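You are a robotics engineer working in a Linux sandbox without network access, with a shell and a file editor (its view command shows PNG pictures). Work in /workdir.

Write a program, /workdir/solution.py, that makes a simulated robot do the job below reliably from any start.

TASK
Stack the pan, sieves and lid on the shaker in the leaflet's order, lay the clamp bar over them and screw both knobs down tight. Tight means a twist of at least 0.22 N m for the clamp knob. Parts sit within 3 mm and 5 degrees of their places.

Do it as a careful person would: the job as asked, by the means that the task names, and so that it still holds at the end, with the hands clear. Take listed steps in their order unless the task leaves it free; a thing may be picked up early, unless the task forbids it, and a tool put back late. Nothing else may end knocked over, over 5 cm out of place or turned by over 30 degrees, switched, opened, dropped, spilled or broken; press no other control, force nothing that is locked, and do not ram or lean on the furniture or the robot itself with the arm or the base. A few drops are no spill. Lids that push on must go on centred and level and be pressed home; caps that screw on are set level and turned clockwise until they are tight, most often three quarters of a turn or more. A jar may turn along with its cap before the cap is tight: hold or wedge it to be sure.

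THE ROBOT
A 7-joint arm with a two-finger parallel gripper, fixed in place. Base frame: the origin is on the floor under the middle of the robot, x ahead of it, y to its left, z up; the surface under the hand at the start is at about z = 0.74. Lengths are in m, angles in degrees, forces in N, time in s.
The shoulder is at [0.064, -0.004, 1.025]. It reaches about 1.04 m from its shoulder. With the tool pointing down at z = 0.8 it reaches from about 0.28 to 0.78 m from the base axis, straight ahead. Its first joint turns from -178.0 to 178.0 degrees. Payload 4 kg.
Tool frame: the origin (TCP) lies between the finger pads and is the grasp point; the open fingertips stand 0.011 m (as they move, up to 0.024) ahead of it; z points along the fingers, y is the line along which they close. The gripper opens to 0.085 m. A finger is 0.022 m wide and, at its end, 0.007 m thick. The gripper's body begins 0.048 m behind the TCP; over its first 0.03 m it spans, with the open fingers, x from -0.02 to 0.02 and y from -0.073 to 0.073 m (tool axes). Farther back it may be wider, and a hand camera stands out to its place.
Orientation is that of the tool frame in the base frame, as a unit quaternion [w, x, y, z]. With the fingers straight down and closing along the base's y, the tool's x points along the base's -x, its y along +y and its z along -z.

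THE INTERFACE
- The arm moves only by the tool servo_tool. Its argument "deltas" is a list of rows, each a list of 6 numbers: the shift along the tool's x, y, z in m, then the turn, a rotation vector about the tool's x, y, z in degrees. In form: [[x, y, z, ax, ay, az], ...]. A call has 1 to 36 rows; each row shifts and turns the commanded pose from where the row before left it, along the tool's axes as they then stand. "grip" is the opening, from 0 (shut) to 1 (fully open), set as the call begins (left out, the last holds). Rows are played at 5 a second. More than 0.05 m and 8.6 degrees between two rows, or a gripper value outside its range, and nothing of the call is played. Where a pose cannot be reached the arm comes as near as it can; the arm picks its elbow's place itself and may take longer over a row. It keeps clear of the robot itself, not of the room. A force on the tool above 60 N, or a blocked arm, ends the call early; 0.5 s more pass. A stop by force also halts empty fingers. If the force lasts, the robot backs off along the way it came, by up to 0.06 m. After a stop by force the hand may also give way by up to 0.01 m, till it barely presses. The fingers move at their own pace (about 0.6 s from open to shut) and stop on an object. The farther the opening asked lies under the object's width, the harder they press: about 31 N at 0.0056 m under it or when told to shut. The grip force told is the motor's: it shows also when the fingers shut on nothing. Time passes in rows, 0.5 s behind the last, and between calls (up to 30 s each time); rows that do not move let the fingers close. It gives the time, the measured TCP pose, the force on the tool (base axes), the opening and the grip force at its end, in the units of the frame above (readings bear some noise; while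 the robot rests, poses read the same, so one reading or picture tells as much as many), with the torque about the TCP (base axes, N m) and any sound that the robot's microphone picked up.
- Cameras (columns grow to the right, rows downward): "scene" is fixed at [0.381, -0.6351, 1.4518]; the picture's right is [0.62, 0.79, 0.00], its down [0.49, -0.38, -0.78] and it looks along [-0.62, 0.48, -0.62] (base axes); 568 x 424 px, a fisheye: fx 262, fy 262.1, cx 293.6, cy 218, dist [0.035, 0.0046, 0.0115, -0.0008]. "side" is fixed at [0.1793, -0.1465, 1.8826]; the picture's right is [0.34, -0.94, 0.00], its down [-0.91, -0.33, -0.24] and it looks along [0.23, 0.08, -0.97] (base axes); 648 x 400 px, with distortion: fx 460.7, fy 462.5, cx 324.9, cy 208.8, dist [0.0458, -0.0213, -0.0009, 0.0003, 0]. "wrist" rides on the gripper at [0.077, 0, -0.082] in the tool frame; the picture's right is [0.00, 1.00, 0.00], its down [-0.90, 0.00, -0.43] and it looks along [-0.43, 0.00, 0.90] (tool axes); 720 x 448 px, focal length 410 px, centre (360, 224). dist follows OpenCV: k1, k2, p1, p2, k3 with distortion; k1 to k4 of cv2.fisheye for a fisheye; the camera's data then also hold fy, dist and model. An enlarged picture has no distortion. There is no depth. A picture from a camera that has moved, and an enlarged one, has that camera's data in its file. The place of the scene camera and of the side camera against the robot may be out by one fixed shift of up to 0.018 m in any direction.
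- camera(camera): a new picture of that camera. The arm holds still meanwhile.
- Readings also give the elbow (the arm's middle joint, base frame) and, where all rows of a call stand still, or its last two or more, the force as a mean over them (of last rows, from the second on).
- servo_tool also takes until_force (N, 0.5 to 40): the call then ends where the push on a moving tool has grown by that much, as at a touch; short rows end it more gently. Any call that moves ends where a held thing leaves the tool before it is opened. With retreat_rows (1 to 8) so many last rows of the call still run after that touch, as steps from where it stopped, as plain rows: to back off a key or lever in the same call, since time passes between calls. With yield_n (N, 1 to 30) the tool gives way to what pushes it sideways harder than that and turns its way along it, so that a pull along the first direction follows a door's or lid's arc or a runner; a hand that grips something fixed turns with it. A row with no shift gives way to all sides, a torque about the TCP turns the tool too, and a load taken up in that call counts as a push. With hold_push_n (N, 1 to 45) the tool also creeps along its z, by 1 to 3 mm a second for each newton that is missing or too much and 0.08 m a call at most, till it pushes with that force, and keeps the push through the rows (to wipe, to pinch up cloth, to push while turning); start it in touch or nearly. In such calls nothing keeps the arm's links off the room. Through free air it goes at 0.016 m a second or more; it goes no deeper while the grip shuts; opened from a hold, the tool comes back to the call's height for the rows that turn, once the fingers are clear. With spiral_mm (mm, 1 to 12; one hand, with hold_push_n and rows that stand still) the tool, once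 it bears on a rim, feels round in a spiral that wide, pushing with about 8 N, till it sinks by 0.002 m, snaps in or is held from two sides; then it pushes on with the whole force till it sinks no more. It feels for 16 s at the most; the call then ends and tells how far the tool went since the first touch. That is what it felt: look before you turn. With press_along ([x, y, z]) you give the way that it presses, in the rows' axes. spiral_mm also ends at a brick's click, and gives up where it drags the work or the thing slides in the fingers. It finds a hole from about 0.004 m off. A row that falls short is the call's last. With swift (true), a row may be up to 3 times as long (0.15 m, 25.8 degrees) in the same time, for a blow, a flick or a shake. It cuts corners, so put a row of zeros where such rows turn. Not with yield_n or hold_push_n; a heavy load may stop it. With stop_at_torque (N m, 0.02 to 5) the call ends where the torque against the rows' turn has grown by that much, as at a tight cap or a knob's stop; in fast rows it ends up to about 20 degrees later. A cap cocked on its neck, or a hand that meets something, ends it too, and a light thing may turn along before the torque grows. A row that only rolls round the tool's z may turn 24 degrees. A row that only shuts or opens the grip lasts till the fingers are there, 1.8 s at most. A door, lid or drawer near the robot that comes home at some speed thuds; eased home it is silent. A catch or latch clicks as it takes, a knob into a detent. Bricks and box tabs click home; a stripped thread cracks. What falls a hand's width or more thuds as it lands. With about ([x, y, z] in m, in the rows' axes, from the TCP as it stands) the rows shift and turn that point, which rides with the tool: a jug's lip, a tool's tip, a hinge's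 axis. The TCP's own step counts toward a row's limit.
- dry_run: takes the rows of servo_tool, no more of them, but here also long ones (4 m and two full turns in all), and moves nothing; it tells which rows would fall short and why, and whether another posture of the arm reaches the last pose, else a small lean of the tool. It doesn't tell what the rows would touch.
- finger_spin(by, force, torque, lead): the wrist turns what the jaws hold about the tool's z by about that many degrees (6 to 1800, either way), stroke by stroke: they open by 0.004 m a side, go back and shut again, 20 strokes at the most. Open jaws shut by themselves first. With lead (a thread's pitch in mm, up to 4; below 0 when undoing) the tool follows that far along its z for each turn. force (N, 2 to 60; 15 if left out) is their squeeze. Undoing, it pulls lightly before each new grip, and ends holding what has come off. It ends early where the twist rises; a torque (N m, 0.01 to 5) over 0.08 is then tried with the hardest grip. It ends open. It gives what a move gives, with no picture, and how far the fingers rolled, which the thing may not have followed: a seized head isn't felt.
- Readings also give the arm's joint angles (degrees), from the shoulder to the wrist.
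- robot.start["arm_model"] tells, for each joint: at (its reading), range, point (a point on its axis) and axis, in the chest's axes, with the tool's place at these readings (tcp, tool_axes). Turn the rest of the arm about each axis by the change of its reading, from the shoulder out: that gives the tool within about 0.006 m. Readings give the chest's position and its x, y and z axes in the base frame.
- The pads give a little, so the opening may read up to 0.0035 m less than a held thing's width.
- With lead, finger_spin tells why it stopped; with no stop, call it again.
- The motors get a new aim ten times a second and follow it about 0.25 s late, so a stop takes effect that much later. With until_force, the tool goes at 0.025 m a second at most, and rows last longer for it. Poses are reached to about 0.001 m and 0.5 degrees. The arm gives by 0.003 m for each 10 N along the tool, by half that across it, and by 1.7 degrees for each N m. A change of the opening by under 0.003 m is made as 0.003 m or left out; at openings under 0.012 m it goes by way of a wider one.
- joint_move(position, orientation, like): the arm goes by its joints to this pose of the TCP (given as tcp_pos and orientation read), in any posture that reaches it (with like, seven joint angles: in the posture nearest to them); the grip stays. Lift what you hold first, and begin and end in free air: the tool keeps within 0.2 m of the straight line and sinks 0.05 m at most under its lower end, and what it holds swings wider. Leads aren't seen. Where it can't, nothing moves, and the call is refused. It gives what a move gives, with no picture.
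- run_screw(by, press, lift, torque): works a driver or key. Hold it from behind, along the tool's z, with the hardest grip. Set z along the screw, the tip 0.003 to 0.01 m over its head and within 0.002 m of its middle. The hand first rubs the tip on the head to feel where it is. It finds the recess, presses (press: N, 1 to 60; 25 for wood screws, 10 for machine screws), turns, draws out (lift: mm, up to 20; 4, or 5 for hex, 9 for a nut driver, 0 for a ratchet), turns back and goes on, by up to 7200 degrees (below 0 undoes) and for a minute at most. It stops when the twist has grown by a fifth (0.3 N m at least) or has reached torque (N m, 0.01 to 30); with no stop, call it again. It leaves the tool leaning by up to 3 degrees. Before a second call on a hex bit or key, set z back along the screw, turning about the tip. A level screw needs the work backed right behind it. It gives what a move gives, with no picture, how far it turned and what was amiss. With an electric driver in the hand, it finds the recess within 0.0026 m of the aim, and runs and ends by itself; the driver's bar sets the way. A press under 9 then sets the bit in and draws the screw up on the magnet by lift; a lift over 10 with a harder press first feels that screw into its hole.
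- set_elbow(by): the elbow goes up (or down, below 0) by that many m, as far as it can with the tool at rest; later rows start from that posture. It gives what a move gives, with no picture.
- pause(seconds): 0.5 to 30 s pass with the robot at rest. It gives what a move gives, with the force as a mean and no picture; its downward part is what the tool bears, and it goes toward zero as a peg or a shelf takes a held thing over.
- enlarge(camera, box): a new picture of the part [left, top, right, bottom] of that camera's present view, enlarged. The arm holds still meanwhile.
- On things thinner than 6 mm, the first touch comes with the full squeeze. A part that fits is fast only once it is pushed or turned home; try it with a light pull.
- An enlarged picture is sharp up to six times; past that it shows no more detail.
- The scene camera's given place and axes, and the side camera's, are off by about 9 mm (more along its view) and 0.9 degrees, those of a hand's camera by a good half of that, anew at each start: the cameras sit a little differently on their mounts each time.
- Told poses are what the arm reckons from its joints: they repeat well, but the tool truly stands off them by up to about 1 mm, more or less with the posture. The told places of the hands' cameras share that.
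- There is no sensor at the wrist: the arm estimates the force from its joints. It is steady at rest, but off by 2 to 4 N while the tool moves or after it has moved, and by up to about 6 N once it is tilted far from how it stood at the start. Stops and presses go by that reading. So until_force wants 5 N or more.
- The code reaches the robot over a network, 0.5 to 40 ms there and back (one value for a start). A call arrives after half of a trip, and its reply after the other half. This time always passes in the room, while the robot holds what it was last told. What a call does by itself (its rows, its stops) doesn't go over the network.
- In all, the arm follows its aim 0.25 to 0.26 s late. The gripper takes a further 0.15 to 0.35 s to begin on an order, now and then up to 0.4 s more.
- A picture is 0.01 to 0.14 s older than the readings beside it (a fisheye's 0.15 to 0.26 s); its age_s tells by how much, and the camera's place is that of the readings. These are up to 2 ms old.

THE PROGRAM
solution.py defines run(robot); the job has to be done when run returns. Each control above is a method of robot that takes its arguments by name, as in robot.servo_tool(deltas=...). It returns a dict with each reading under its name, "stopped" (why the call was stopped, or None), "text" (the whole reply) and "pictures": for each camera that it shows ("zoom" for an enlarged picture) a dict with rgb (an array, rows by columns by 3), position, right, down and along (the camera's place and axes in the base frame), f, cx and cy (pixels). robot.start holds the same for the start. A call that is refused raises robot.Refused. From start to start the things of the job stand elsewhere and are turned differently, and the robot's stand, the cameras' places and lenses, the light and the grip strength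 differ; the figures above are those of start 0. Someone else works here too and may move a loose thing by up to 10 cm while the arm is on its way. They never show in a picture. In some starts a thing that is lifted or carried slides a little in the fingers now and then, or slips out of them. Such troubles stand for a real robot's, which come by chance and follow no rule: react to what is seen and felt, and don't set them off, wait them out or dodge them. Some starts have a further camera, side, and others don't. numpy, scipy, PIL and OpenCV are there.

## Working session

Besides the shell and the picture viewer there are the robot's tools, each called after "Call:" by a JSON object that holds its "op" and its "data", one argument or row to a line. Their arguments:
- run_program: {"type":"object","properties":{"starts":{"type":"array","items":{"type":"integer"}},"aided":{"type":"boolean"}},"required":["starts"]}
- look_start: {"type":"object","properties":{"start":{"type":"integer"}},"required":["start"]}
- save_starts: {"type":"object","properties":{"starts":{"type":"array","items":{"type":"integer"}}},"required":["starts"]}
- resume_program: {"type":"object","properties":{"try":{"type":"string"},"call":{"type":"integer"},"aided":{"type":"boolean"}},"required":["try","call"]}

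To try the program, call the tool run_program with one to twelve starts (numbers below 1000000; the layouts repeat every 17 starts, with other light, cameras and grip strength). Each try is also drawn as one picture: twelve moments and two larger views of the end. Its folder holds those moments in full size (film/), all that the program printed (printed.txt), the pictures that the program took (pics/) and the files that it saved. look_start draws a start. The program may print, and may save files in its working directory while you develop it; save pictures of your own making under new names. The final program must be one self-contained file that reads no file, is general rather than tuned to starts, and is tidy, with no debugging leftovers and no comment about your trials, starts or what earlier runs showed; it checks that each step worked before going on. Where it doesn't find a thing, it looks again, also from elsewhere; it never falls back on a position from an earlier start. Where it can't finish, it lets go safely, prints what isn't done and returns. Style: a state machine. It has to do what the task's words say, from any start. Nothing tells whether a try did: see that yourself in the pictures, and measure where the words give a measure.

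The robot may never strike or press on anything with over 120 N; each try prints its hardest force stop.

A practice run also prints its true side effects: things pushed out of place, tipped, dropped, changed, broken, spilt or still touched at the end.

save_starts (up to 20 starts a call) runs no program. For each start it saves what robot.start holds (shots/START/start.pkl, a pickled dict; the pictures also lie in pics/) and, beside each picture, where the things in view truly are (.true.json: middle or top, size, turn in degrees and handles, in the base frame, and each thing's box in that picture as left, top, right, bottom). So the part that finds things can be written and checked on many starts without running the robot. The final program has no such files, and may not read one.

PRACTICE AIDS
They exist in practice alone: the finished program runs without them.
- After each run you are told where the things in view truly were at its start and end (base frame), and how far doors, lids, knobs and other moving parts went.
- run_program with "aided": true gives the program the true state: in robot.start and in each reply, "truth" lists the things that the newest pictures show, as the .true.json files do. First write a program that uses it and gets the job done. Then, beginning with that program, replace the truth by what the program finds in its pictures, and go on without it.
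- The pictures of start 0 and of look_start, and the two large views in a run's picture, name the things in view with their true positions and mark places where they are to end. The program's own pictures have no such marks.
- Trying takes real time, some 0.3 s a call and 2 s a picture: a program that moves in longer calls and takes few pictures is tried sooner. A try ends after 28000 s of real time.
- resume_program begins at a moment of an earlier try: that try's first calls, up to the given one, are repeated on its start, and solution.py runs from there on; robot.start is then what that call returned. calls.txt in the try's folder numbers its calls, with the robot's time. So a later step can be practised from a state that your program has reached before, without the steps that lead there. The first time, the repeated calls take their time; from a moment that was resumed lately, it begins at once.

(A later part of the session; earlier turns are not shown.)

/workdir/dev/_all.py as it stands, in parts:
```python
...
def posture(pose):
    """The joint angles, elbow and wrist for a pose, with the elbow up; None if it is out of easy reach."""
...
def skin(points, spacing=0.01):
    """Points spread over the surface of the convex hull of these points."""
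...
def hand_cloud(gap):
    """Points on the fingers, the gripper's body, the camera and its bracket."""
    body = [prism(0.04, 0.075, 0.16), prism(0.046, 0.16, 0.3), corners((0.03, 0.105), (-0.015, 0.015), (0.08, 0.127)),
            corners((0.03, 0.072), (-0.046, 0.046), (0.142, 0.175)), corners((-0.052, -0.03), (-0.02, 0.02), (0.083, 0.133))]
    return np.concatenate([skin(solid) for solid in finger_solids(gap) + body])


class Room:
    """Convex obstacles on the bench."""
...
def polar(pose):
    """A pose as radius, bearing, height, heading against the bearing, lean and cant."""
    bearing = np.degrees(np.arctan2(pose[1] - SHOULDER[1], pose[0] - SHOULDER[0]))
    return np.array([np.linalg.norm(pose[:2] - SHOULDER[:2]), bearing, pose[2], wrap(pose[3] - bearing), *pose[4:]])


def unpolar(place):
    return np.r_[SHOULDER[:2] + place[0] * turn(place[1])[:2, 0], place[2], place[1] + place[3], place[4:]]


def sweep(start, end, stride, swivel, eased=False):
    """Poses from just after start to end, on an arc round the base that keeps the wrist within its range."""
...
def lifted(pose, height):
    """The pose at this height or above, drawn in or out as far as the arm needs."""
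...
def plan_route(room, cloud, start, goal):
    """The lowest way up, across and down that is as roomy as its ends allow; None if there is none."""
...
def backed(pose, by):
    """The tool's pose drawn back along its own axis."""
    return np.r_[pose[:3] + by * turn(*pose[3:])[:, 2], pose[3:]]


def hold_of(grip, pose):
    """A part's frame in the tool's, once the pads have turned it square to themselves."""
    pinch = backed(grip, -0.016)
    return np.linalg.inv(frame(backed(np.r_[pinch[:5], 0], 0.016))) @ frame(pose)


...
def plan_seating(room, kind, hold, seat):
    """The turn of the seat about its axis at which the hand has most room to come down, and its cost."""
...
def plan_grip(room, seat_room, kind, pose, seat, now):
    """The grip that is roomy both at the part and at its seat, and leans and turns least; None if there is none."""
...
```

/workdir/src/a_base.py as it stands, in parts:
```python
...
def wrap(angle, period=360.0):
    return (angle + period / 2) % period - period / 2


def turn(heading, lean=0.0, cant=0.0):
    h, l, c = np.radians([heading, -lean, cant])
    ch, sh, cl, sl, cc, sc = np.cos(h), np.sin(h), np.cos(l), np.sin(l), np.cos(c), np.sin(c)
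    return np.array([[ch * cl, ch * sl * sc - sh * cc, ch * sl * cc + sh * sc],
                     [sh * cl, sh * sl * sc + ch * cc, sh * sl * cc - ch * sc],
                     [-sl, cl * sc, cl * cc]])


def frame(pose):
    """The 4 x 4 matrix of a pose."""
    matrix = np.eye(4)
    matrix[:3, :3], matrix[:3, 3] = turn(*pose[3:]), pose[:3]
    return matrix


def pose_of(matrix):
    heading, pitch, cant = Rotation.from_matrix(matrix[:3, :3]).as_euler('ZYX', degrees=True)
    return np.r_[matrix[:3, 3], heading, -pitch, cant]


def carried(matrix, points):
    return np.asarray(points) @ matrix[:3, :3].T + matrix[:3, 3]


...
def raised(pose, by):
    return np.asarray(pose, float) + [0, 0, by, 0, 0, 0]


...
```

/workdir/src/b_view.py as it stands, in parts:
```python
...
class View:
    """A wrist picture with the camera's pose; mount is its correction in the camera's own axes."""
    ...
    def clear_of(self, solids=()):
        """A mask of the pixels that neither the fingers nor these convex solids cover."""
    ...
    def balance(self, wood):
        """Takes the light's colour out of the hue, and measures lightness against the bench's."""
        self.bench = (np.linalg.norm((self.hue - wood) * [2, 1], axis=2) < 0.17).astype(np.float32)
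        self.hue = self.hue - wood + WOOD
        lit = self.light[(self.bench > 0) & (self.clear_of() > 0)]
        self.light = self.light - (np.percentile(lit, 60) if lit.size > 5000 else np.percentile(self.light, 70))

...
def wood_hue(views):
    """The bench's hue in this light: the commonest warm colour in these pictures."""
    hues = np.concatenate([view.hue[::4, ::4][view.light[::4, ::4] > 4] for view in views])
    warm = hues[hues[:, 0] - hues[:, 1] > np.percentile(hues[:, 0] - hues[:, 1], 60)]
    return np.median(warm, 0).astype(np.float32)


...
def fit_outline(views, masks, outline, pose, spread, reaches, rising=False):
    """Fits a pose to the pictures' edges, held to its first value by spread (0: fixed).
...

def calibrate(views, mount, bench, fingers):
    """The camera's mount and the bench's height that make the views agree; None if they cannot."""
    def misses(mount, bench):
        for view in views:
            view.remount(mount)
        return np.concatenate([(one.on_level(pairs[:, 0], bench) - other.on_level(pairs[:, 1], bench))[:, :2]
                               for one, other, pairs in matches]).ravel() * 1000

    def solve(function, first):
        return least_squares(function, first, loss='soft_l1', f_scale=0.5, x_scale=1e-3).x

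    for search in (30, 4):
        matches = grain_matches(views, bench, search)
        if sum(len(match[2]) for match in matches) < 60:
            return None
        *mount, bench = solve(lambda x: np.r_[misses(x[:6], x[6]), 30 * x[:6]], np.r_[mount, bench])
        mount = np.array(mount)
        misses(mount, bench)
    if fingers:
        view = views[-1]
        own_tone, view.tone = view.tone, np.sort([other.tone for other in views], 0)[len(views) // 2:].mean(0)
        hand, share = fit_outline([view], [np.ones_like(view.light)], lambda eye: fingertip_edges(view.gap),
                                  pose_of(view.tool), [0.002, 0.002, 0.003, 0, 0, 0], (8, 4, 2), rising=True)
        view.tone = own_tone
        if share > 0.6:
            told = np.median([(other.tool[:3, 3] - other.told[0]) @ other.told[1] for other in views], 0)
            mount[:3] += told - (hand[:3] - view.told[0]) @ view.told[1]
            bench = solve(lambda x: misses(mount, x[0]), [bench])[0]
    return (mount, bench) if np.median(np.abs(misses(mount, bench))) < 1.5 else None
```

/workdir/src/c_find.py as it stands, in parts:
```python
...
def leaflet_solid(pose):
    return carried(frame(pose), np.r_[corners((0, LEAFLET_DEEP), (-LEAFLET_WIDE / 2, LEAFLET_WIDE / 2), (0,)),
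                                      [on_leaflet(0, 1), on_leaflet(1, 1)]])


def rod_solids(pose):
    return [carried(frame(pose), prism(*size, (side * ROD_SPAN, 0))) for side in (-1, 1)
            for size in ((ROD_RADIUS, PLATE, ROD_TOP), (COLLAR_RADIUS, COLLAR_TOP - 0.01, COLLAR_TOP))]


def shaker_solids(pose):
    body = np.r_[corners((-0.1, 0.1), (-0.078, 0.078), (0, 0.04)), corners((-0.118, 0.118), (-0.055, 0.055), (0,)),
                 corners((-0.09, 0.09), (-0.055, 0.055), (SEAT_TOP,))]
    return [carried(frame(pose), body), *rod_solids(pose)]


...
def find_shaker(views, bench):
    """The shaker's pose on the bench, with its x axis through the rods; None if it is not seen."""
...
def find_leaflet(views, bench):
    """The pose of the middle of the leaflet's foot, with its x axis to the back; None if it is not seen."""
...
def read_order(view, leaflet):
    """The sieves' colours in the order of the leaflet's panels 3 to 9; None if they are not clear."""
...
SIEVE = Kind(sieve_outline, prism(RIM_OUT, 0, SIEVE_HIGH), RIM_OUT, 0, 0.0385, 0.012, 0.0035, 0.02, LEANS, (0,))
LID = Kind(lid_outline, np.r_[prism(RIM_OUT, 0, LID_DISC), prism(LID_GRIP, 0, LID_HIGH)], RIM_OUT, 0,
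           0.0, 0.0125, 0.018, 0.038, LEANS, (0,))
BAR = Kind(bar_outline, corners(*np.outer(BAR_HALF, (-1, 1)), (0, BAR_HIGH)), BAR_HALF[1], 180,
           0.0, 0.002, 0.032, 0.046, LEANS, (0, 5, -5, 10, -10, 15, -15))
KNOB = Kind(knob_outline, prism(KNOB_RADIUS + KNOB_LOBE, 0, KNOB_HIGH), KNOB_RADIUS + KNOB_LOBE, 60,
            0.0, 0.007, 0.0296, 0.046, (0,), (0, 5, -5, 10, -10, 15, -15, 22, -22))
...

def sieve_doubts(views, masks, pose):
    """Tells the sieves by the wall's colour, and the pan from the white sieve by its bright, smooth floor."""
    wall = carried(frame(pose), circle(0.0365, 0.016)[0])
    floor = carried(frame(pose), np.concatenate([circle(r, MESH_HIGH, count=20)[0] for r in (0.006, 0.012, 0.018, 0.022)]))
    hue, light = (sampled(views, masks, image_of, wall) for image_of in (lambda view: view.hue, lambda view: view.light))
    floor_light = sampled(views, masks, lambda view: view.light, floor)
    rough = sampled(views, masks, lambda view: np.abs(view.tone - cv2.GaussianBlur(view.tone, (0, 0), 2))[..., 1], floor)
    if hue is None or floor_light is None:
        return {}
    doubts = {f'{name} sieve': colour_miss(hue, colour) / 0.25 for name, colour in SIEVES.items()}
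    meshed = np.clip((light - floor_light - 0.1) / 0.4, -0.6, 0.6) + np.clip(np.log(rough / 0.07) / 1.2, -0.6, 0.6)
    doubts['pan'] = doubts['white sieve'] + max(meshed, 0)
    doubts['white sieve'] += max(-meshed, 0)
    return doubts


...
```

```bash
cd /workdir && cat > src/e_arm.py <<'E'


# ---------------------------------------------------------------- the arm

class Setback(Exception):
    """A step did not work as planned."""


class Arm:
    """Moves and pictures in terms of poses; every move starts from the measured pose."""
    FULL_GAP, MOST_ROWS, REST = 0.085, 36, [[0.0] * 6] * 2

    def __init__(self, robot):
        self.robot = robot
        self.note(robot.start)

    def note(self, reply):
        w, *xyz = reply['orientation']
        self.tool = np.eye(4)
        self.tool[:3, :3], self.tool[:3, 3] = Rotation.from_quat([*xyz, w]).as_matrix() @ TOOL_DOWN, reply['tcp_pos']
        self.pose, self.gap, self.reply = pose_of(self.tool), reply['finger_gap'], reply

    def follow(self, poses, **options):
        """Goes through these poses, one to a row. Returns why the arm stopped early, or None."""
        frames = [self.tool, *map(frame, poses)]
        steps = [np.linalg.inv(before) @ after for before, after in zip(frames, frames[1:])]
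        rows = [[*(TOOL_DOWN @ step[:3, 3]), *(TOOL_DOWN @ Rotation.from_matrix(step[:3, :3]).as_rotvec(degrees=True))]
                for step in steps] + self.REST
        for first in range(0, len(rows), self.MOST_ROWS):
            self.note(self.robot.servo_tool(deltas=np.array(rows[first:first + self.MOST_ROWS]).tolist(), **options))
            if self.reply['stopped']:
                return self.reply['stopped']
        return None

    def swing(self, goal):
        """A move through free air."""
        stopped = self.follow(sweep(self.pose, goal, 0.04, 7.5, eased=True))
        if stopped:
            raise Setback(stopped)

    def slide(self, goal, stride=0.015, **options):
        """A straight, short move. Returns why the arm stopped early, or None."""
        change = np.r_[goal[:3] - self.pose[:3], wrap(goal[3:] - self.pose[3:])]
        count = int(max(np.linalg.norm(change[:3]) / stride, np.linalg.norm(change[3:]) / 4)) + 1
        return self.follow([self.pose + change * row / count for row in range(1, count + 1)], **options)

    def set_gap(self, gap):
        self.note(self.robot.servo_tool(deltas=self.REST * 2, grip=min(gap / self.FULL_GAP, 1.0)))

    def straighten(self):
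        """Brings the joints back to the posture that the plans count on. Only in free air."""
        goal = unpolar(polar(self.pose) * [1, 1, 1, 0, 0, 0])
        arm = posture(goal)
        if arm is not None:
            x, y, z, w = Rotation.from_matrix(turn(*goal[3:]) @ TOOL_DOWN).as_quat()
            self.note(self.robot.joint_move(position=goal[:3].tolist(), orientation=[w, x, y, z], like=arm[0].tolist()))

    def spin(self, degrees, torque):
        """Turns a held knob. Returns whether the twist rose to the torque."""
        self.note(self.robot.finger_spin(by=degrees, force=20, torque=torque, lead=float(np.copysign(1.25, degrees))))
        return 'torque' in (self.reply['stopped'] or '')

    def view(self, mount):
        return View(self.robot.camera(camera='wrist')['pictures']['wrist'], self.tool, self.gap, mount)
E
cat > src/f_job.py <<'E'


# ---------------------------------------------------------------- the job

SURVEY = [(0.42, 0.28, 1.16, 0, 12, 0), (0.60, 0.30, 1.17, 0, 32, 0), (0.62, -0.03, 1.17, 0, 32, 0),
          (0.58, -0.36, 1.17, 0, 32, 0), (0.42, -0.38, 1.16, 0, 12, 0), (0.44, -0.05, 1.16, 0, 12, 0)]
PITCH, KNOB_SINKS, TORQUE = SIEVE_HIGH - SIEVE_FOOT, 0.0065, 0.4
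TRIES = 8


@dataclass(eq=False)
class Part:
    name: str
    kind: Kind
    seat: np.ndarray            # its place on the shaker
    entry: float                # how far above the seat it first meets something
    pose: np.ndarray = None     # where it was last seen
    placed: bool = False
    setbacks: int = 0


class State(Enum):
    SURVEY = auto()
    READ = auto()
    CHOOSE = auto()
    LOCATE = auto()
    SEARCH = auto()
    PICK = auto()
    CARRY = auto()
    SEAT = auto()
    SCREW = auto()
    VERIFY = auto()
    RECOVER = auto()
    FINISH = auto()
    GIVE_UP = auto()
    END = auto()


class Job:
    """The state machine. Each state is the method of its name, which returns the next state."""

    def __init__(self, robot):
        self.arm = Arm(robot)
        self.mount, self.bench, self.wood = np.zeros(6), BENCH_ABOUT, None
        self.shaker = self.leaflet = self.part = self.grip = self.hold = None
        self.parts, self.views, self.trouble, self.surveys = [], [], '', 0

    def run(self):
        state = State.SURVEY
        while state is not State.END:
            state = self.step(state)

    def step(self, state):
        try:
            return getattr(self, state.name.lower())()
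        except (Setback, self.arm.robot.Refused) as setback:
            self.trouble = str(setback)
            return State.END if state is State.GIVE_UP else State.RECOVER

    # ------------------------------------------------------------ what is where

    def solids(self, without=None):
        standing = [carried(frame(part.pose), part.kind.solid) for part in self.parts
                    if part.pose is not None and part is not without]
        return [*shaker_solids(self.shaker), leaflet_solid(self.leaflet), *standing]

    def seat_room(self):
        return Room([*rod_solids(self.shaker), leaflet_solid(self.leaflet)], self.bench)

    def look(self):
        view = self.arm.view(self.mount)
        view.balance(self.wood)
        return view

    def travel(self, goal):
        cloud = hand_cloud(round(self.arm.gap, 3))
        if self.hold is not None:
            cloud = np.r_[cloud, carried(self.hold, skin(self.part.kind.solid))]
        room = Room(self.solids(self.part if self.hold is not None else None), self.bench)
        way = plan_route(room, cloud, self.arm.pose, goal)
        if way is None:
            raise Setback('there is no clear way')
        for pose in way:
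            if np.linalg.norm(frame(pose) - self.arm.tool) > 0.004:
                self.arm.swing(pose)

    def update(self, views, area=WORK_AREA):
        """Looks for the loose parts in these views, and returns those that are seen."""
        loose = [part for part in self.parts if not part.placed]
        fixed = [*shaker_solids(self.shaker), leaflet_solid(self.leaflet),
                 *(carried(frame(part.pose), part.kind.solid) for part in self.parts if part.placed)]
        found = find_parts(views, [view.clear_of(fixed) for view in views], area, self.bench)
        costs = np.full((len(loose), len(found)), 100.0)
        for row, part in enumerate(loose):
            for column, sighting in enumerate(found):
                moved = 0.05 if part.pose is None else np.linalg.norm(sighting.pose[:2] - part.pose[:2])
                if sighting.doubts.get(part.name, np.inf) < 1.0:
                    costs[row, column] = sighting.doubts[part.name] + min(moved, 0.15) * 5 - sighting.share
        seen = []
        for row, column in zip(*linear_sum_assignment(costs)):
            if costs[row, column] < 100:
                loose[row].pose = found[column].pose
                seen.append(loose[row])
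        return seen

    def inspect_hold(self):
        """Measures how the part lies in the fingers."""
        kind = self.part.kind
        if self.arm.gap < kind.width * 0.4:
            raise Setback(f'the {self.part.name} has left the fingers')
        view = self.look()
        pose, share = fit_held(view, kind, self.hold)
        if share < 0.35:
            raise Setback(f'the {self.part.name} is not seen in the fingers')
        self.hold = np.linalg.inv(view.tool) @ frame(pose)

    # ------------------------------------------------------------ states

    def survey(self):
        """Looks over the bench, calibrates the camera and finds the shaker and the leaflet."""
        self.surveys += 1
        shift = np.array([-0.04, 0.05, 0.02, 8, 3, 0]) * (self.surveys - 1)
        self.arm.set_gap(Arm.FULL_GAP)
        self.arm.swing(lifted(self.arm.pose, 1.16))
        views = [self.arm.view(self.mount)]
        for pose in SURVEY:
            self.arm.swing(pose + shift)
            views.append(self.arm.view(self.mount))
        self.wood = wood_hue(views)
        for view in views:
            view.balance(self.wood)
        self.adjust(views)
        shaker, self.leaflet = find_shaker(views, self.bench), find_leaflet(views, self.bench)
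        if shaker is None or self.leaflet is None:
            raise Setback('the shaker or the leaflet is not found')
        for heading in (-90, 0, 90):
            self.arm.swing(np.r_[shaker[:2], self.bench + 0.34, polar(shaker)[1] + heading, 8, 0])
            views.append(self.look())
        self.adjust(views)
        close = views[-3:]
        self.shaker, share = fit_outline(close, [view.clear_of() for view in close], shaker_outline,
                                         np.r_[shaker[:2], self.bench, shaker[3:]], [0.003, 0.003, 0, 2, 0, 0], (6, 3, 2))
        if share < 0.4:
            raise Setback('the shaker is not seen clearly')
        self.leaflet[2], self.views = self.bench, views
        return State.READ

    def adjust(self, views):
        calibration = calibrate(views, self.mount, self.bench)
        if calibration is None:
            raise Setback('the camera cannot be calibrated')
        self.mount, self.bench = calibration

    def read(self):
        """Reads the order from the leaflet and lists the parts with their seats."""
        for back, aside in ((0.25, 0.0), (0.32, 0.1), (0.2, -0.1)):
            x, y, _ = carried(frame(self.leaflet), [-back, aside, 0])
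            self.travel(lifted(np.array([x, y, self.bench + 0.42, self.leaflet[3], 55, 0]), 0))
            colours = read_order(self.look(), self.leaflet)
            if colours:
                break
        else:
            raise Setback('the leaflet cannot be read')

        def seat(height, along=0.0):
            return np.r_[carried(frame(self.shaker), [along, 0, height]), self.shaker[3:]]

        names = ['pan', *(f'{colour} sieve' for colour in colours)]
        self.parts = [Part(name, SIEVE, seat(PLATE + level * PITCH), SIEVE_FOOT) for level, name in enumerate(names)]
        self.parts.append(Part('lid', LID, seat(PLATE + len(names) * PITCH), SIEVE_FOOT))
        self.parts.append(Part('bar', BAR, seat(COLLAR_TOP), ROD_TOP - COLLAR_TOP))
        self.parts += [Part('knob', KNOB, seat(ROD_TOP - KNOB_SINKS, side * ROD_SPAN), KNOB_SINKS) for side in (-1, 1)]
        self.update(self.views)
        return State.CHOOSE

    def choose(self):
        self.part = next((part for part in self.parts if not part.placed), None)
        if self.part is None:
            return State.FINISH
        return State.SEARCH if self.part.pose is None else State.LOCATE

    def locate(self):
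        """Hovers over the part and looks where it and its neighbours now are."""
        part = self.part
        self.arm.set_gap(part.kind.opening)
        for looks in range(4):
            self.grip = plan_grip(Room(self.solids(part), self.bench), self.seat_room(), part.kind, part.pose, part.seat,
                                  self.arm.pose)
            if self.grip is None:
                raise Setback(f'there is no way to grip the {part.name}')
            hover = backed(self.grip, APPROACH)
            if looks and np.linalg.norm(hover[:3] - self.arm.pose[:3]) < 0.015 and abs(wrap(hover[3] - self.arm.pose[3])) < 10:
                return State.PICK
            self.travel(hover)
            if part not in self.update([self.look()], part.pose[:2] + np.array([[-0.22], [0.22]])):
                return State.SEARCH
        raise Setback(f'the {part.name} does not stay in its place')

    def search(self):
        """Looks for the part from high above its last place, and then all over the bench."""
        part = self.part
        self.arm.set_gap(Arm.FULL_GAP)
        rounds = [[pose + np.array([-0.02, 0.03, 0, 6, 2, 0]) * (part.setbacks % 3) for pose in SURVEY]]
        if part.pose is not None:
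            rounds.insert(0, [lifted(np.r_[part.pose[:3], polar(part.pose)[1], 20, 0], self.bench + 0.33)])
        for poses in rounds:
            views = []
            for pose in poses:
                self.travel(pose)
                views.append(self.look())
            if part in self.update(views):
                return State.LOCATE
        part.pose = None
        raise Setback(f'the {part.name} is not found')

    def pick(self):
        part, arm, hover = self.part, self.arm, backed(self.grip, APPROACH)
        arm.slide(backed(self.grip, 0.04))
        if arm.slide(self.grip, 0.005, until_force=10):
            raise Setback(f'the fingers met something on their way to the {part.name}')
        self.hold = hold_of(arm.pose, part.pose)
        arm.set_gap(0.0)
        if abs(arm.gap - part.kind.width) > 0.0025 + 0.1 * part.kind.width:
            raise Setback(f'the {part.name} is not gripped')
        if arm.slide(raised(self.grip, 0.015), 0.005) or arm.slide(hover):
            raise Setback(f'the {part.name} did not come up')
        self.inspect_hold()
        return State.CARRY

    def tool_at(self, seat, above):
        return raised(pose_of(frame(seat) @ np.linalg.inv(self.hold)), above)

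    def carry(self):
        """Brings the part over its seat and lines it up by what the camera shows of it."""
        part = self.part
        seat = plan_seating(self.seat_room(), part.kind, self.hold, part.seat)[1]
        if seat is None:
            raise Setback(f'there is no room to set the {part.name} down')
        part.seat = seat
        self.travel(self.tool_at(seat, part.entry + 0.02))
        for _ in range(3):
            before = self.tool_at(seat, 0)
            self.inspect_hold()
            if self.arm.slide(self.tool_at(seat, part.entry + 0.005), 0.005):
                raise Setback(f'the {part.name} was stopped above its seat')
            if np.abs((self.tool_at(seat, 0) - before) / [1, 1, 1, 1e3, 1e3, 1e3]).max() < 0.002:
                break
        return State.SEAT

    def seat(self):
        """Lowers the part until it bears on its seat."""
        part, arm = self.part, self.arm
        arm.slide(self.tool_at(part.seat, part.entry + 0.003), 0.002)
        arm.slide(self.tool_at(part.seat, -0.003), 0.0015, until_force=6)
        part.pose = pose_of(arm.tool @ self.hold)
        if part.kind is KNOB:
            return State.SCREW
        arm.set_gap(part.kind.opening)
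        self.hold = None
        return State.VERIFY

    def screw(self):
        self.hold = None
        for _ in range(6):
            if self.arm.spin(720, TORQUE) and self.arm.spin(60, TORQUE):
                break
        self.part.seat[2] = self.parts[-3].pose[2] + BAR_HIGH
        return State.VERIFY

    def verify(self):
        part = self.part
        self.arm.slide(raised(self.arm.pose, 0.06))
        view = self.look()
        part.pose, share = fit_outline([view], [view.clear_of()], part.kind.outline, np.r_[part.seat[:3], part.pose[3:]],
                                       [0.003, 0.003, 0.003, 5 if part.kind.period else 0, 3, 3], (8, 4, 2))
        part.placed = True
        if part.kind is KNOB:
            self.arm.slide(raised(self.arm.pose, 0.06))
            self.arm.straighten()
        return State.CHOOSE

    def recover(self):
        return State.GIVE_UP

    def finish(self):
        self.arm.slide(raised(self.arm.pose, 0.05))
        return State.END

    def give_up(self):
        print('Not done:', ', '.join(part.name for part in self.parts if not part.placed) or 'everything', '-', self.trouble)
        return State.END


def run(robot):
    Job(robot).run()
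E
python3 - <<'E'
s=open('/workdir/src/c_find.py').read()
s=s.replace('''def sieve_doubts(''','''def fit_held(view, kind, hold):
    """Fits a part that lies about so in the fingers."""
    return fit_outline([view], [view.clear_of()], kind.outline, pose_of(view.tool @ hold),
                       [0.002, 0.002, 0.002, 2 if kind.period else 0, 2, 2], (12, 6, 3, 2))


def sieve_doubts(''')
open('/workdir/src/c_find.py','w').write(s)
s=open('/workdir/src/b_view.py').read()
a=s.index("    if fingers:\n"); b=s.index("    return (mount, bench) if")
body=''.join(l[4:]+'\n' for l in s[a:b].split('\n')[1:-1])
s=s[:a]+body+s[b:]
s=s.replace("def calibrate(views, mount, bench, fingers):","def calibrate(views, mount, bench):")
open('/workdir/src/b_view.py','w').write(s)
E
cat > dev/foot.py <<'E'


# ======== development only
import pickle as _pk, traceback as _tb, time as _tm
np.set_printoptions(suppress=True, precision=1, linewidth=250)
_L = open('out.txt', 'w', buffering=1); _LOG = []; _J = {}
def _say(*a): print(*a, file=_L)
def _f(p): return None if p is None else np.r_[np.array(p[:3]) * 1000, p[3:]]
class _Spy:
    def __init__(s, r): s.r = r; s.start = r.start; s.Refused = r.Refused; s.n = 0; s.truth = None
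    def __getattr__(s, name):
        def call(**kw):
            s.n += 1
            try: rep = getattr(s.r, name)(**kw)
            except s.r.Refused as e: _say('   REFUSED', name, e); raise
            if rep.get('truth'): s.truth = rep['truth']
            if name in ('camera', 'enlarge'):
                j = _J['j']; p = dict(list(rep['pictures'].values())[0]); p['rgb'] = cv2.imencode('.png', p['rgb'])[1] if False else None
                _LOG.append(dict(call=s.n, state=_J.get('s'), part=j.part.name if j.part else None, pic=p, tool=j.arm.tool, gap=j.arm.gap, mount=j.mount.copy(), bench=j.bench, wood=j.wood,
                                 hold=j.hold, truth=rep.get('truth'), shaker=j.shaker, leaflet=j.leaflet, parts=[(q.name, q.pose, q.seat.copy(), q.placed) for q in j.parts]))
                _say(f'   #{s.n} pic {len(_LOG) - 1}')
            else:
                w, *xyz = rep['orientation']; T = np.eye(4); T[:3, :3] = Rotation.from_quat([*xyz, w]).as_matrix() @ TOOL_DOWN; T[:3, 3] = rep['tcp_pos']
                _say(f'   #{s.n}', name[:5], len(kw.get('deltas', [])), {k: v for k, v in kw.items() if k not in ('deltas', 'like', 'position', 'orientation')} or '', f"t{rep['t']:.0f}", _f(pose_of(T)),
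                     f"g{rep['finger_gap'] * 1000:.1f}", np.array(rep['contact_force']), np.round(rep['joint angles']).astype(int), rep.get('fingers rolled', ''), (rep['stopped'] or '')[:150])
            return rep
        return call
_step, _fit, _find = Job.step, fit_outline, find_parts
def _st(self, state):
    _J['s'] = state.name; _say(state.name, self.part.name if self.part else '')
    nxt = _step(self, state)
    if nxt in (State.RECOVER, State.GIVE_UP, State.SEARCH): _say('  !!', nxt.name, self.trouble); print(f'#{self.arm.robot.n}', state.name, self.part and self.part.name, '->', nxt.name, self.trouble[:70] if nxt is not State.SEARCH else '')
    if state is State.SURVEY: _say('  mount', self.mount[:3] * 1000, np.degrees(self.mount[3:]), self.bench, _f(self.shaker), _f(self.leaflet))
    if state is State.SEAT and self.part.pose is not None: _say('  seat err', _f(self.part.pose) - _f(self.part.seat))
    if state is State.VERIFY and self.part.pose is not None: _say('  verify err', _f(self.part.pose) - _f(self.part.seat))
    return nxt
Job.step = _st
_fh = fit_held
def fit_held(view, kind, hold, *a):
    p, s = _fh(view, kind, hold, *a); _say('  held', _f(pose_of(hold)), '->', _f(pose_of(np.linalg.inv(view.tool) @ frame(p))), round(s, 2)); return p, s
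def find_parts(*a):
    F = _find(*a); _say('  found', *[f"{min(f.doubts, key=f.doubts.get, default='?')}{_f(f.pose)[[0, 1, 3]]}s{f.share:.2f}d{min(f.doubts.values(), default=9):.2f}" for f in F]); return F
def run(robot):
    j = _J['j'] = Job(_Spy(robot))
    try: j.run()
    except Exception: _tb.print_exc(); _say(_tb.format_exc())
    _pk.dump(_LOG, open('log.pkl', 'wb'))
E
cat > mk.sh <<'E'
#!/bin/bash
cd /workdir
if [ "$1" = final ]; then cat src/*.py > solution.py; else cat src/*.py dev/foot.py > solution.py; fi
python3 -m py_compile solution.py && wc -l solution.py
E
chmod +x mk.sh; ./mk.sh
```

```text
1246 solution.py
```

Call:
{"op": "run_program", "data": {
  "starts": [2],
  "aided": true
}}

```text
start 2: the program ran to its end; ended at 81 s after 32 calls; force stops 0; side effects: none; picture: runs/011_start2/film.png
truly, at the start (base frame, m): catch pan middle [0.541, 0.102, 0.752], turned -74.0 degrees; purple sieve middle [0.277, 0.237, 0.752], turned 176.0 degrees; blue sieve middle [0.557, -0.031, 0.752], turned 176.0 degrees; green sieve middle [0.532, 0.259, 0.752], turned -43.0 degrees; yellow sieve middle [0.338, -0.342, 0.752], turned 172.0 degrees; orange sieve middle [0.393, 0.295, 0.752], turned 133.0 degrees; red sieve middle [0.46, -0.426, 0.752], turned -149.0 degrees; white sieve middle [0.245, 0.088, 0.752], turned -127.0 degrees; sieve lid middle [0.386, -0.548, 0.754], turned 111.0 degrees; clamp bar middle [0.575, -0.244, 0.746], turned 96.0 degrees; clamp knob middle [0.491, -0.328, 0.75], turned 86.0 degrees; clamp knob middle [0.403, 0.124, 0.75], turned 89.0 degrees; leaflet middle [0.733, 0.136, 0.873], turned -86.0 degrees
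truly, at the end (base frame, m): catch pan middle [0.475, 0.15, 0.752], turned -73.0 degrees; purple sieve middle [0.277, 0.237, 0.752], turned 176.0 degrees; blue sieve middle [0.557, -0.031, 0.752], turned 176.0 degrees; green sieve middle [0.532, 0.259, 0.752], turned -43.0 degrees; yellow sieve middle [0.338, -0.342, 0.752], turned 172.0 degrees; orange sieve middle [0.393, 0.295, 0.752], turned 133.0 degrees; red sieve middle [0.46, -0.426, 0.752], turned -149.0 degrees; white sieve middle [0.245, 0.088, 0.752], turned -127.0 degrees; sieve lid middle [0.386, -0.548, 0.754], turned 111.0 degrees; clamp bar middle [0.575, -0.244, 0.746], turned 96.0 degrees; clamp knob middle [0.491, -0.328, 0.75], turned 86.0 degrees; clamp knob middle [0.403, 0.124, 0.75], turned 89.0 degrees; leaflet middle [0.733, 0.136, 0.873], turned -86.0 degrees
#32 PICK pan -> RECOVER the pan is not gripped
#32 RECOVER pan -> GIVE_UP the pan is not gripped
Not done: pan, purple sieve, blue sieve, green sieve, yellow sieve, orange sieve, red sieve, white sieve, lid, bar, knob, knob - the pan is not gripped
```

```bash
cd /workdir && wc -l src/*; cat runs/011_start2/out.txt | cut -c1-220; ls runs/011_start2 runs/011_start2/pics | head -40; tail -5 runs/011_start2/calls.txt | cut -c1-200
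```

```text
  120 src/a_base.py
  265 src/b_view.py
  272 src/c_find.py
  183 src/d_plan.py
   64 src/e_arm.py
  295 src/f_job.py
 1199 total
SURVEY 
   #1 servo 4 {'grip': 1.0} t1 [ 448.4  101.1 1128.8  179.9   -0.     0. ] g85.0 [0.  0.1 0. ] [-25  20 -58  76  17  93 149]  
   #2 servo 4  t3 [ 448.6  100.7 1159.5  179.9   -0.     0. ] g85.0 [-0.9 -1.7 -2.7] [-23  20 -58  70  17  98 150]  
   #3 pic 0
   #4 servo 36  t10 [ 422.1  273.2 1160.3    6.3   11.5    0.1] g85.0 [ 1.4 -1.6 -1.3] [ 22  14 -26  72  13  86 -41]  
   #5 servo 7  t12 [ 420.1  280.7 1160.7    0.2   11.8   -0.1] g85.0 [ 0.4 -1.4 -2.1] [ 26  15 -25  71  15  88 -49]  
   #6 pic 1
   #7 servo 10  t15 [ 599.8  298.9 1170.5   -0.1   32.2    0. ] g85.0 [ 0.4 -0.5 -0.8] [ 26  25 -21  62  32  72 -48]  
   #8 pic 2
   #9 servo 16  t19 [ 618.8  -29.9 1169.4   -0.3   32.2    0.2] g85.0 [ 0.7  0.3 -0.9] [-19  12 -19  80   4  57   0]  
   #10 pic 3
   #11 servo 17  t23 [ 580.8 -360.  1170.5   -0.1   31.8   -0.2] g85.0 [ 1.5  1.3 -0.6] [-54  29 -18  56 -12  72  41]  
   #12 pic 4
   #13 servo 9  t25 [ 420.2 -380.6 1160.     0.3   12.     0.1] g85.0 [ 1.9 -1.   0. ] [-60  25 -14  55  -3  92  48]  
   #14 pic 5
   #15 servo 18  t30 [ 440.3  -50.4 1160.1   -0.2   12.1    0. ] g85.0 [ 1.8 -1.1 -1.2] [-32   2 -23  86  -1  81   8]  
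   #16 pic 6
   #17 servo 26  t40 [ 389.4  -99.8 1080.1 -106.7    8.1   -0.2] g85.0 [ 2.4 -0.2 -0.8] [ -30    6  -23   95   10   81 -101]  
   #18 pic 7
   #19 servo 21  t45 [ 389.5  -99.8 1080.1  -17.2    8.     0. ] g85.0 [ 1.1 -1.2  0.1] [-36  -1 -19 101   0  71   0]  
   #20 pic 8
   #21 servo 21  t50 [ 389.2 -100.  1079.9   73.2    8.1    0.1] g85.0 [-0.1 -0.5 -0.4] [-38   6 -16  95  -7  80  97]  
   #22 pic 9
  mount [5.7 2.4 6. ] [ 0.2 -0.3  0. ] 0.7398624004200582 [ 388.8 -100.   739.9   89.9    0.     0. ] [636.  128.  739.9   4.5   0.    0. ]
READ 
   #23 servo 27  t61 [ 386.1  108.1 1159.7    4.6   55.3    0. ] g85.0 [ 1.2 -0.4 -0.7] [-16 -36 -25 128 -16  30   3]  
   #24 servo 3  t62 [ 386.2  108.  1159.6    4.6   55.3    0. ] g85.0 [ 1.3 -0.4 -0.7] [-16 -36 -25 128 -16  30   3]  
   #25 pic 10
  found lid[ 384.7 -547.2    0. ]s0.96d0.00 bar[ 573.5 -244.3   95.6]s0.94d0.00 knob[401.8 123.5  29.2]s0.93d0.00 knob[ 489.6 -327.7   26.2]s0.89d0.00 white sieve[244.7  88.3   0. ]s0.73d0.25 blue sieve[556.4 -31.7   0. 
CHOOSE 
LOCATE pan
   #26 servo 4 {'grip': 0.23529411764705882} t68 [ 386.6  108.3 1159.8    4.4   54.8    0.1] g19.5 [ 0.3 -0.3  0.1] [-16 -35 -25 128 -16  30   2]  
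   #27 servo 18  t73 [549.1 140.2 852.8  11.4 -10.   -0. ] g19.5 [ 0.6 -0.9 -0.5] [ -4  51 -38  76  28  73 -25]  
   #28 servo 3  t74 [548.8 141.8 853.   11.9 -10.   -0.1] g19.5 [ 0.6 -1.4 -0.6] [ -4  51 -38  76  28  73 -25]  
   #29 pic 11
  found knob[401.2 123.4  31.4]s0.97d0.00 blue sieve[555.9 -32.    0. ]s0.65d0.21 green sieve[533.8 257.1   0. ]s0.65d0.43 pan[539.7 100.6   0. ]s0.56d0.07 white sieve[421.2 273.9   0. ]s0.48d0.91
PICK pan
   #30 servo 5  t77 [542.1 141.1 815.5  11.9 -10.   -0.1] g19.5 [ 1.   0.1 -0.1] [ -4  53 -38  80  30  68 -27]  
   #31 servo 11 {'until_force': 10} t80 [534.5 137.1 775.9  12.   -9.7   0.2] g19.5 [ 0.6 -0.1 -1.9] [ -4  56 -36  84  32  62 -28]  
   #32 servo 4 {'grip': 0.0} t81 [534.5 137.1 775.9  12.   -9.7   0.2] g0.0 [ 0.6 -0.1 -2. ] [ -4  56 -36  84  32  62 -28]  
  !! RECOVER the pan is not gripped
RECOVER pan
  !! GIVE_UP the pan is not gripped
GIVE_UP pan
runs/011_start2:
calls.txt
film
film.png
log.pkl
out.txt
pics
printed.txt
solution.py

runs/011_start2/pics:
000_scene.json
000_scene.png
000_side.json
000_side.png
000_wrist.json
000_wrist.png
003_wrist.json
003_wrist.png
007_wrist.json
007_wrist.png
009_wrist.json
009_wrist.png
012_wrist.json
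012_wrist.png
014_wrist.json
014_wrist.png
017_wrist.json
017_wrist.png
019_wrist.json
019_wrist.png
022_wrist.json
022_wrist.png
024_wrist.json
024_wrist.png
027_wrist.json
027_wrist.png
031_wrist.json
031_wrist.png
037_wrist.json
28 74.5 s servo_tool
29 74.5 s camera
30 76.8 s servo_tool
31 79.5 s servo_tool
32 81.3 s servo_tool
```

```bash
cd /workdir && df -h . | tail -1; python3 - <<'E'
s=open('src/f_job.py').read()
s=s.replace('''    def recover(self):
        return State.GIVE_UP
''','''    def recover(self):
        part, arm = self.part, self.arm
        if part is None:
            return State.SURVEY if self.surveys < 3 else State.GIVE_UP
        part.setbacks += 1
        if part.setbacks > TRIES:
            return State.GIVE_UP
        if self.hold is not None and arm.gap > part.kind.width * 0.4 and arm.pose[2] > self.bench + 0.06:
            return State.GIVE_UP
        self.hold = None
        arm.set_gap(part.kind.opening)
        arm.slide(backed(arm.pose, APPROACH) if arm.pose[2] < self.bench + 0.1 else arm.pose)
        return State.CHOOSE
''')
s=s.replace('''        self.arm.swing(lifted(self.arm.pose, 1.16))
        views = [self.arm.view(self.mount)]
        for pose in SURVEY:
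''','''        self.arm.swing(lifted(self.arm.pose, 1.16))
        views = [self.arm.view(self.mount)]
        self.arm.straighten()
        for pose in SURVEY:
''')
s=s.replace("((0.25, 0.0), (0.32, 0.1), (0.2, -0.1))","((0.18, 0.0), (0.25, 0.1), (0.15, -0.1))").replace("self.leaflet[3], 55, 0]","self.leaflet[3], 48, 0]")
open('src/f_job.py','w').write(s)
E
./mk.sh
```

```text
/dev/vda        252G  1.8G   80G   3% /
1258 solution.py
```

Call:
{"op": "run_program", "data": {
  "starts": [2],
  "aided": true
}}

```text
start 2: the program ran to its end; ended at 1103 s after 329 calls; force stops 0; side effects: none; picture: runs/012_start2/film.png
truly, at the start (base frame, m): catch pan middle [0.541, 0.102, 0.752], turned -74.0 degrees; purple sieve middle [0.277, 0.237, 0.752], turned 176.0 degrees; blue sieve middle [0.557, -0.031, 0.752], turned 176.0 degrees; green sieve middle [0.532, 0.259, 0.752], turned -43.0 degrees; yellow sieve middle [0.338, -0.342, 0.752], turned 172.0 degrees; orange sieve middle [0.393, 0.295, 0.752], turned 133.0 degrees; red sieve middle [0.46, -0.426, 0.752], turned -149.0 degrees; white sieve middle [0.245, 0.088, 0.752], turned -127.0 degrees; sieve lid middle [0.386, -0.548, 0.754], turned 111.0 degrees; clamp bar middle [0.575, -0.244, 0.746], turned 96.0 degrees; clamp knob middle [0.491, -0.328, 0.75], turned 86.0 degrees; clamp knob middle [0.403, 0.124, 0.75], turned 89.0 degrees; leaflet middle [0.733, 0.136, 0.873], turned -86.0 degrees
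truly, at the end (base frame, m): catch pan middle [0.391, -0.101, 0.808], turned -136.0 degrees; purple sieve middle [0.393, -0.103, 0.828], turned 44.0 degrees; blue sieve middle [0.391, -0.1, 0.846], turned 86.0 degrees; green sieve middle [0.39, -0.098, 0.864], turned -167.0 degrees; yellow sieve middle [0.387, -0.096, 0.881], turned 141.0 degrees; orange sieve middle [0.385, -0.093, 0.899], turned 52.0 degrees; red sieve middle [0.383, -0.091, 0.917], turned -130.0 degrees; white sieve middle [0.381, -0.089, 0.934], turned 170.0 degrees; sieve lid middle [0.388, -0.1, 0.963], turned 154.0 degrees; clamp bar middle [0.389, -0.1, 0.966], turned 90.0 degrees; clamp knob middle [0.39, -0.168, 0.99], turned -33.0 degrees; clamp knob middle [0.39, -0.025, 0.975], turned 177.0 degrees
#103 PICK green sieve -> RECOVER the green sieve did not come up
#183 PICK red sieve -> RECOVER the red sieve is not gripped
#189 LOCATE red sieve -> SEARCH
```

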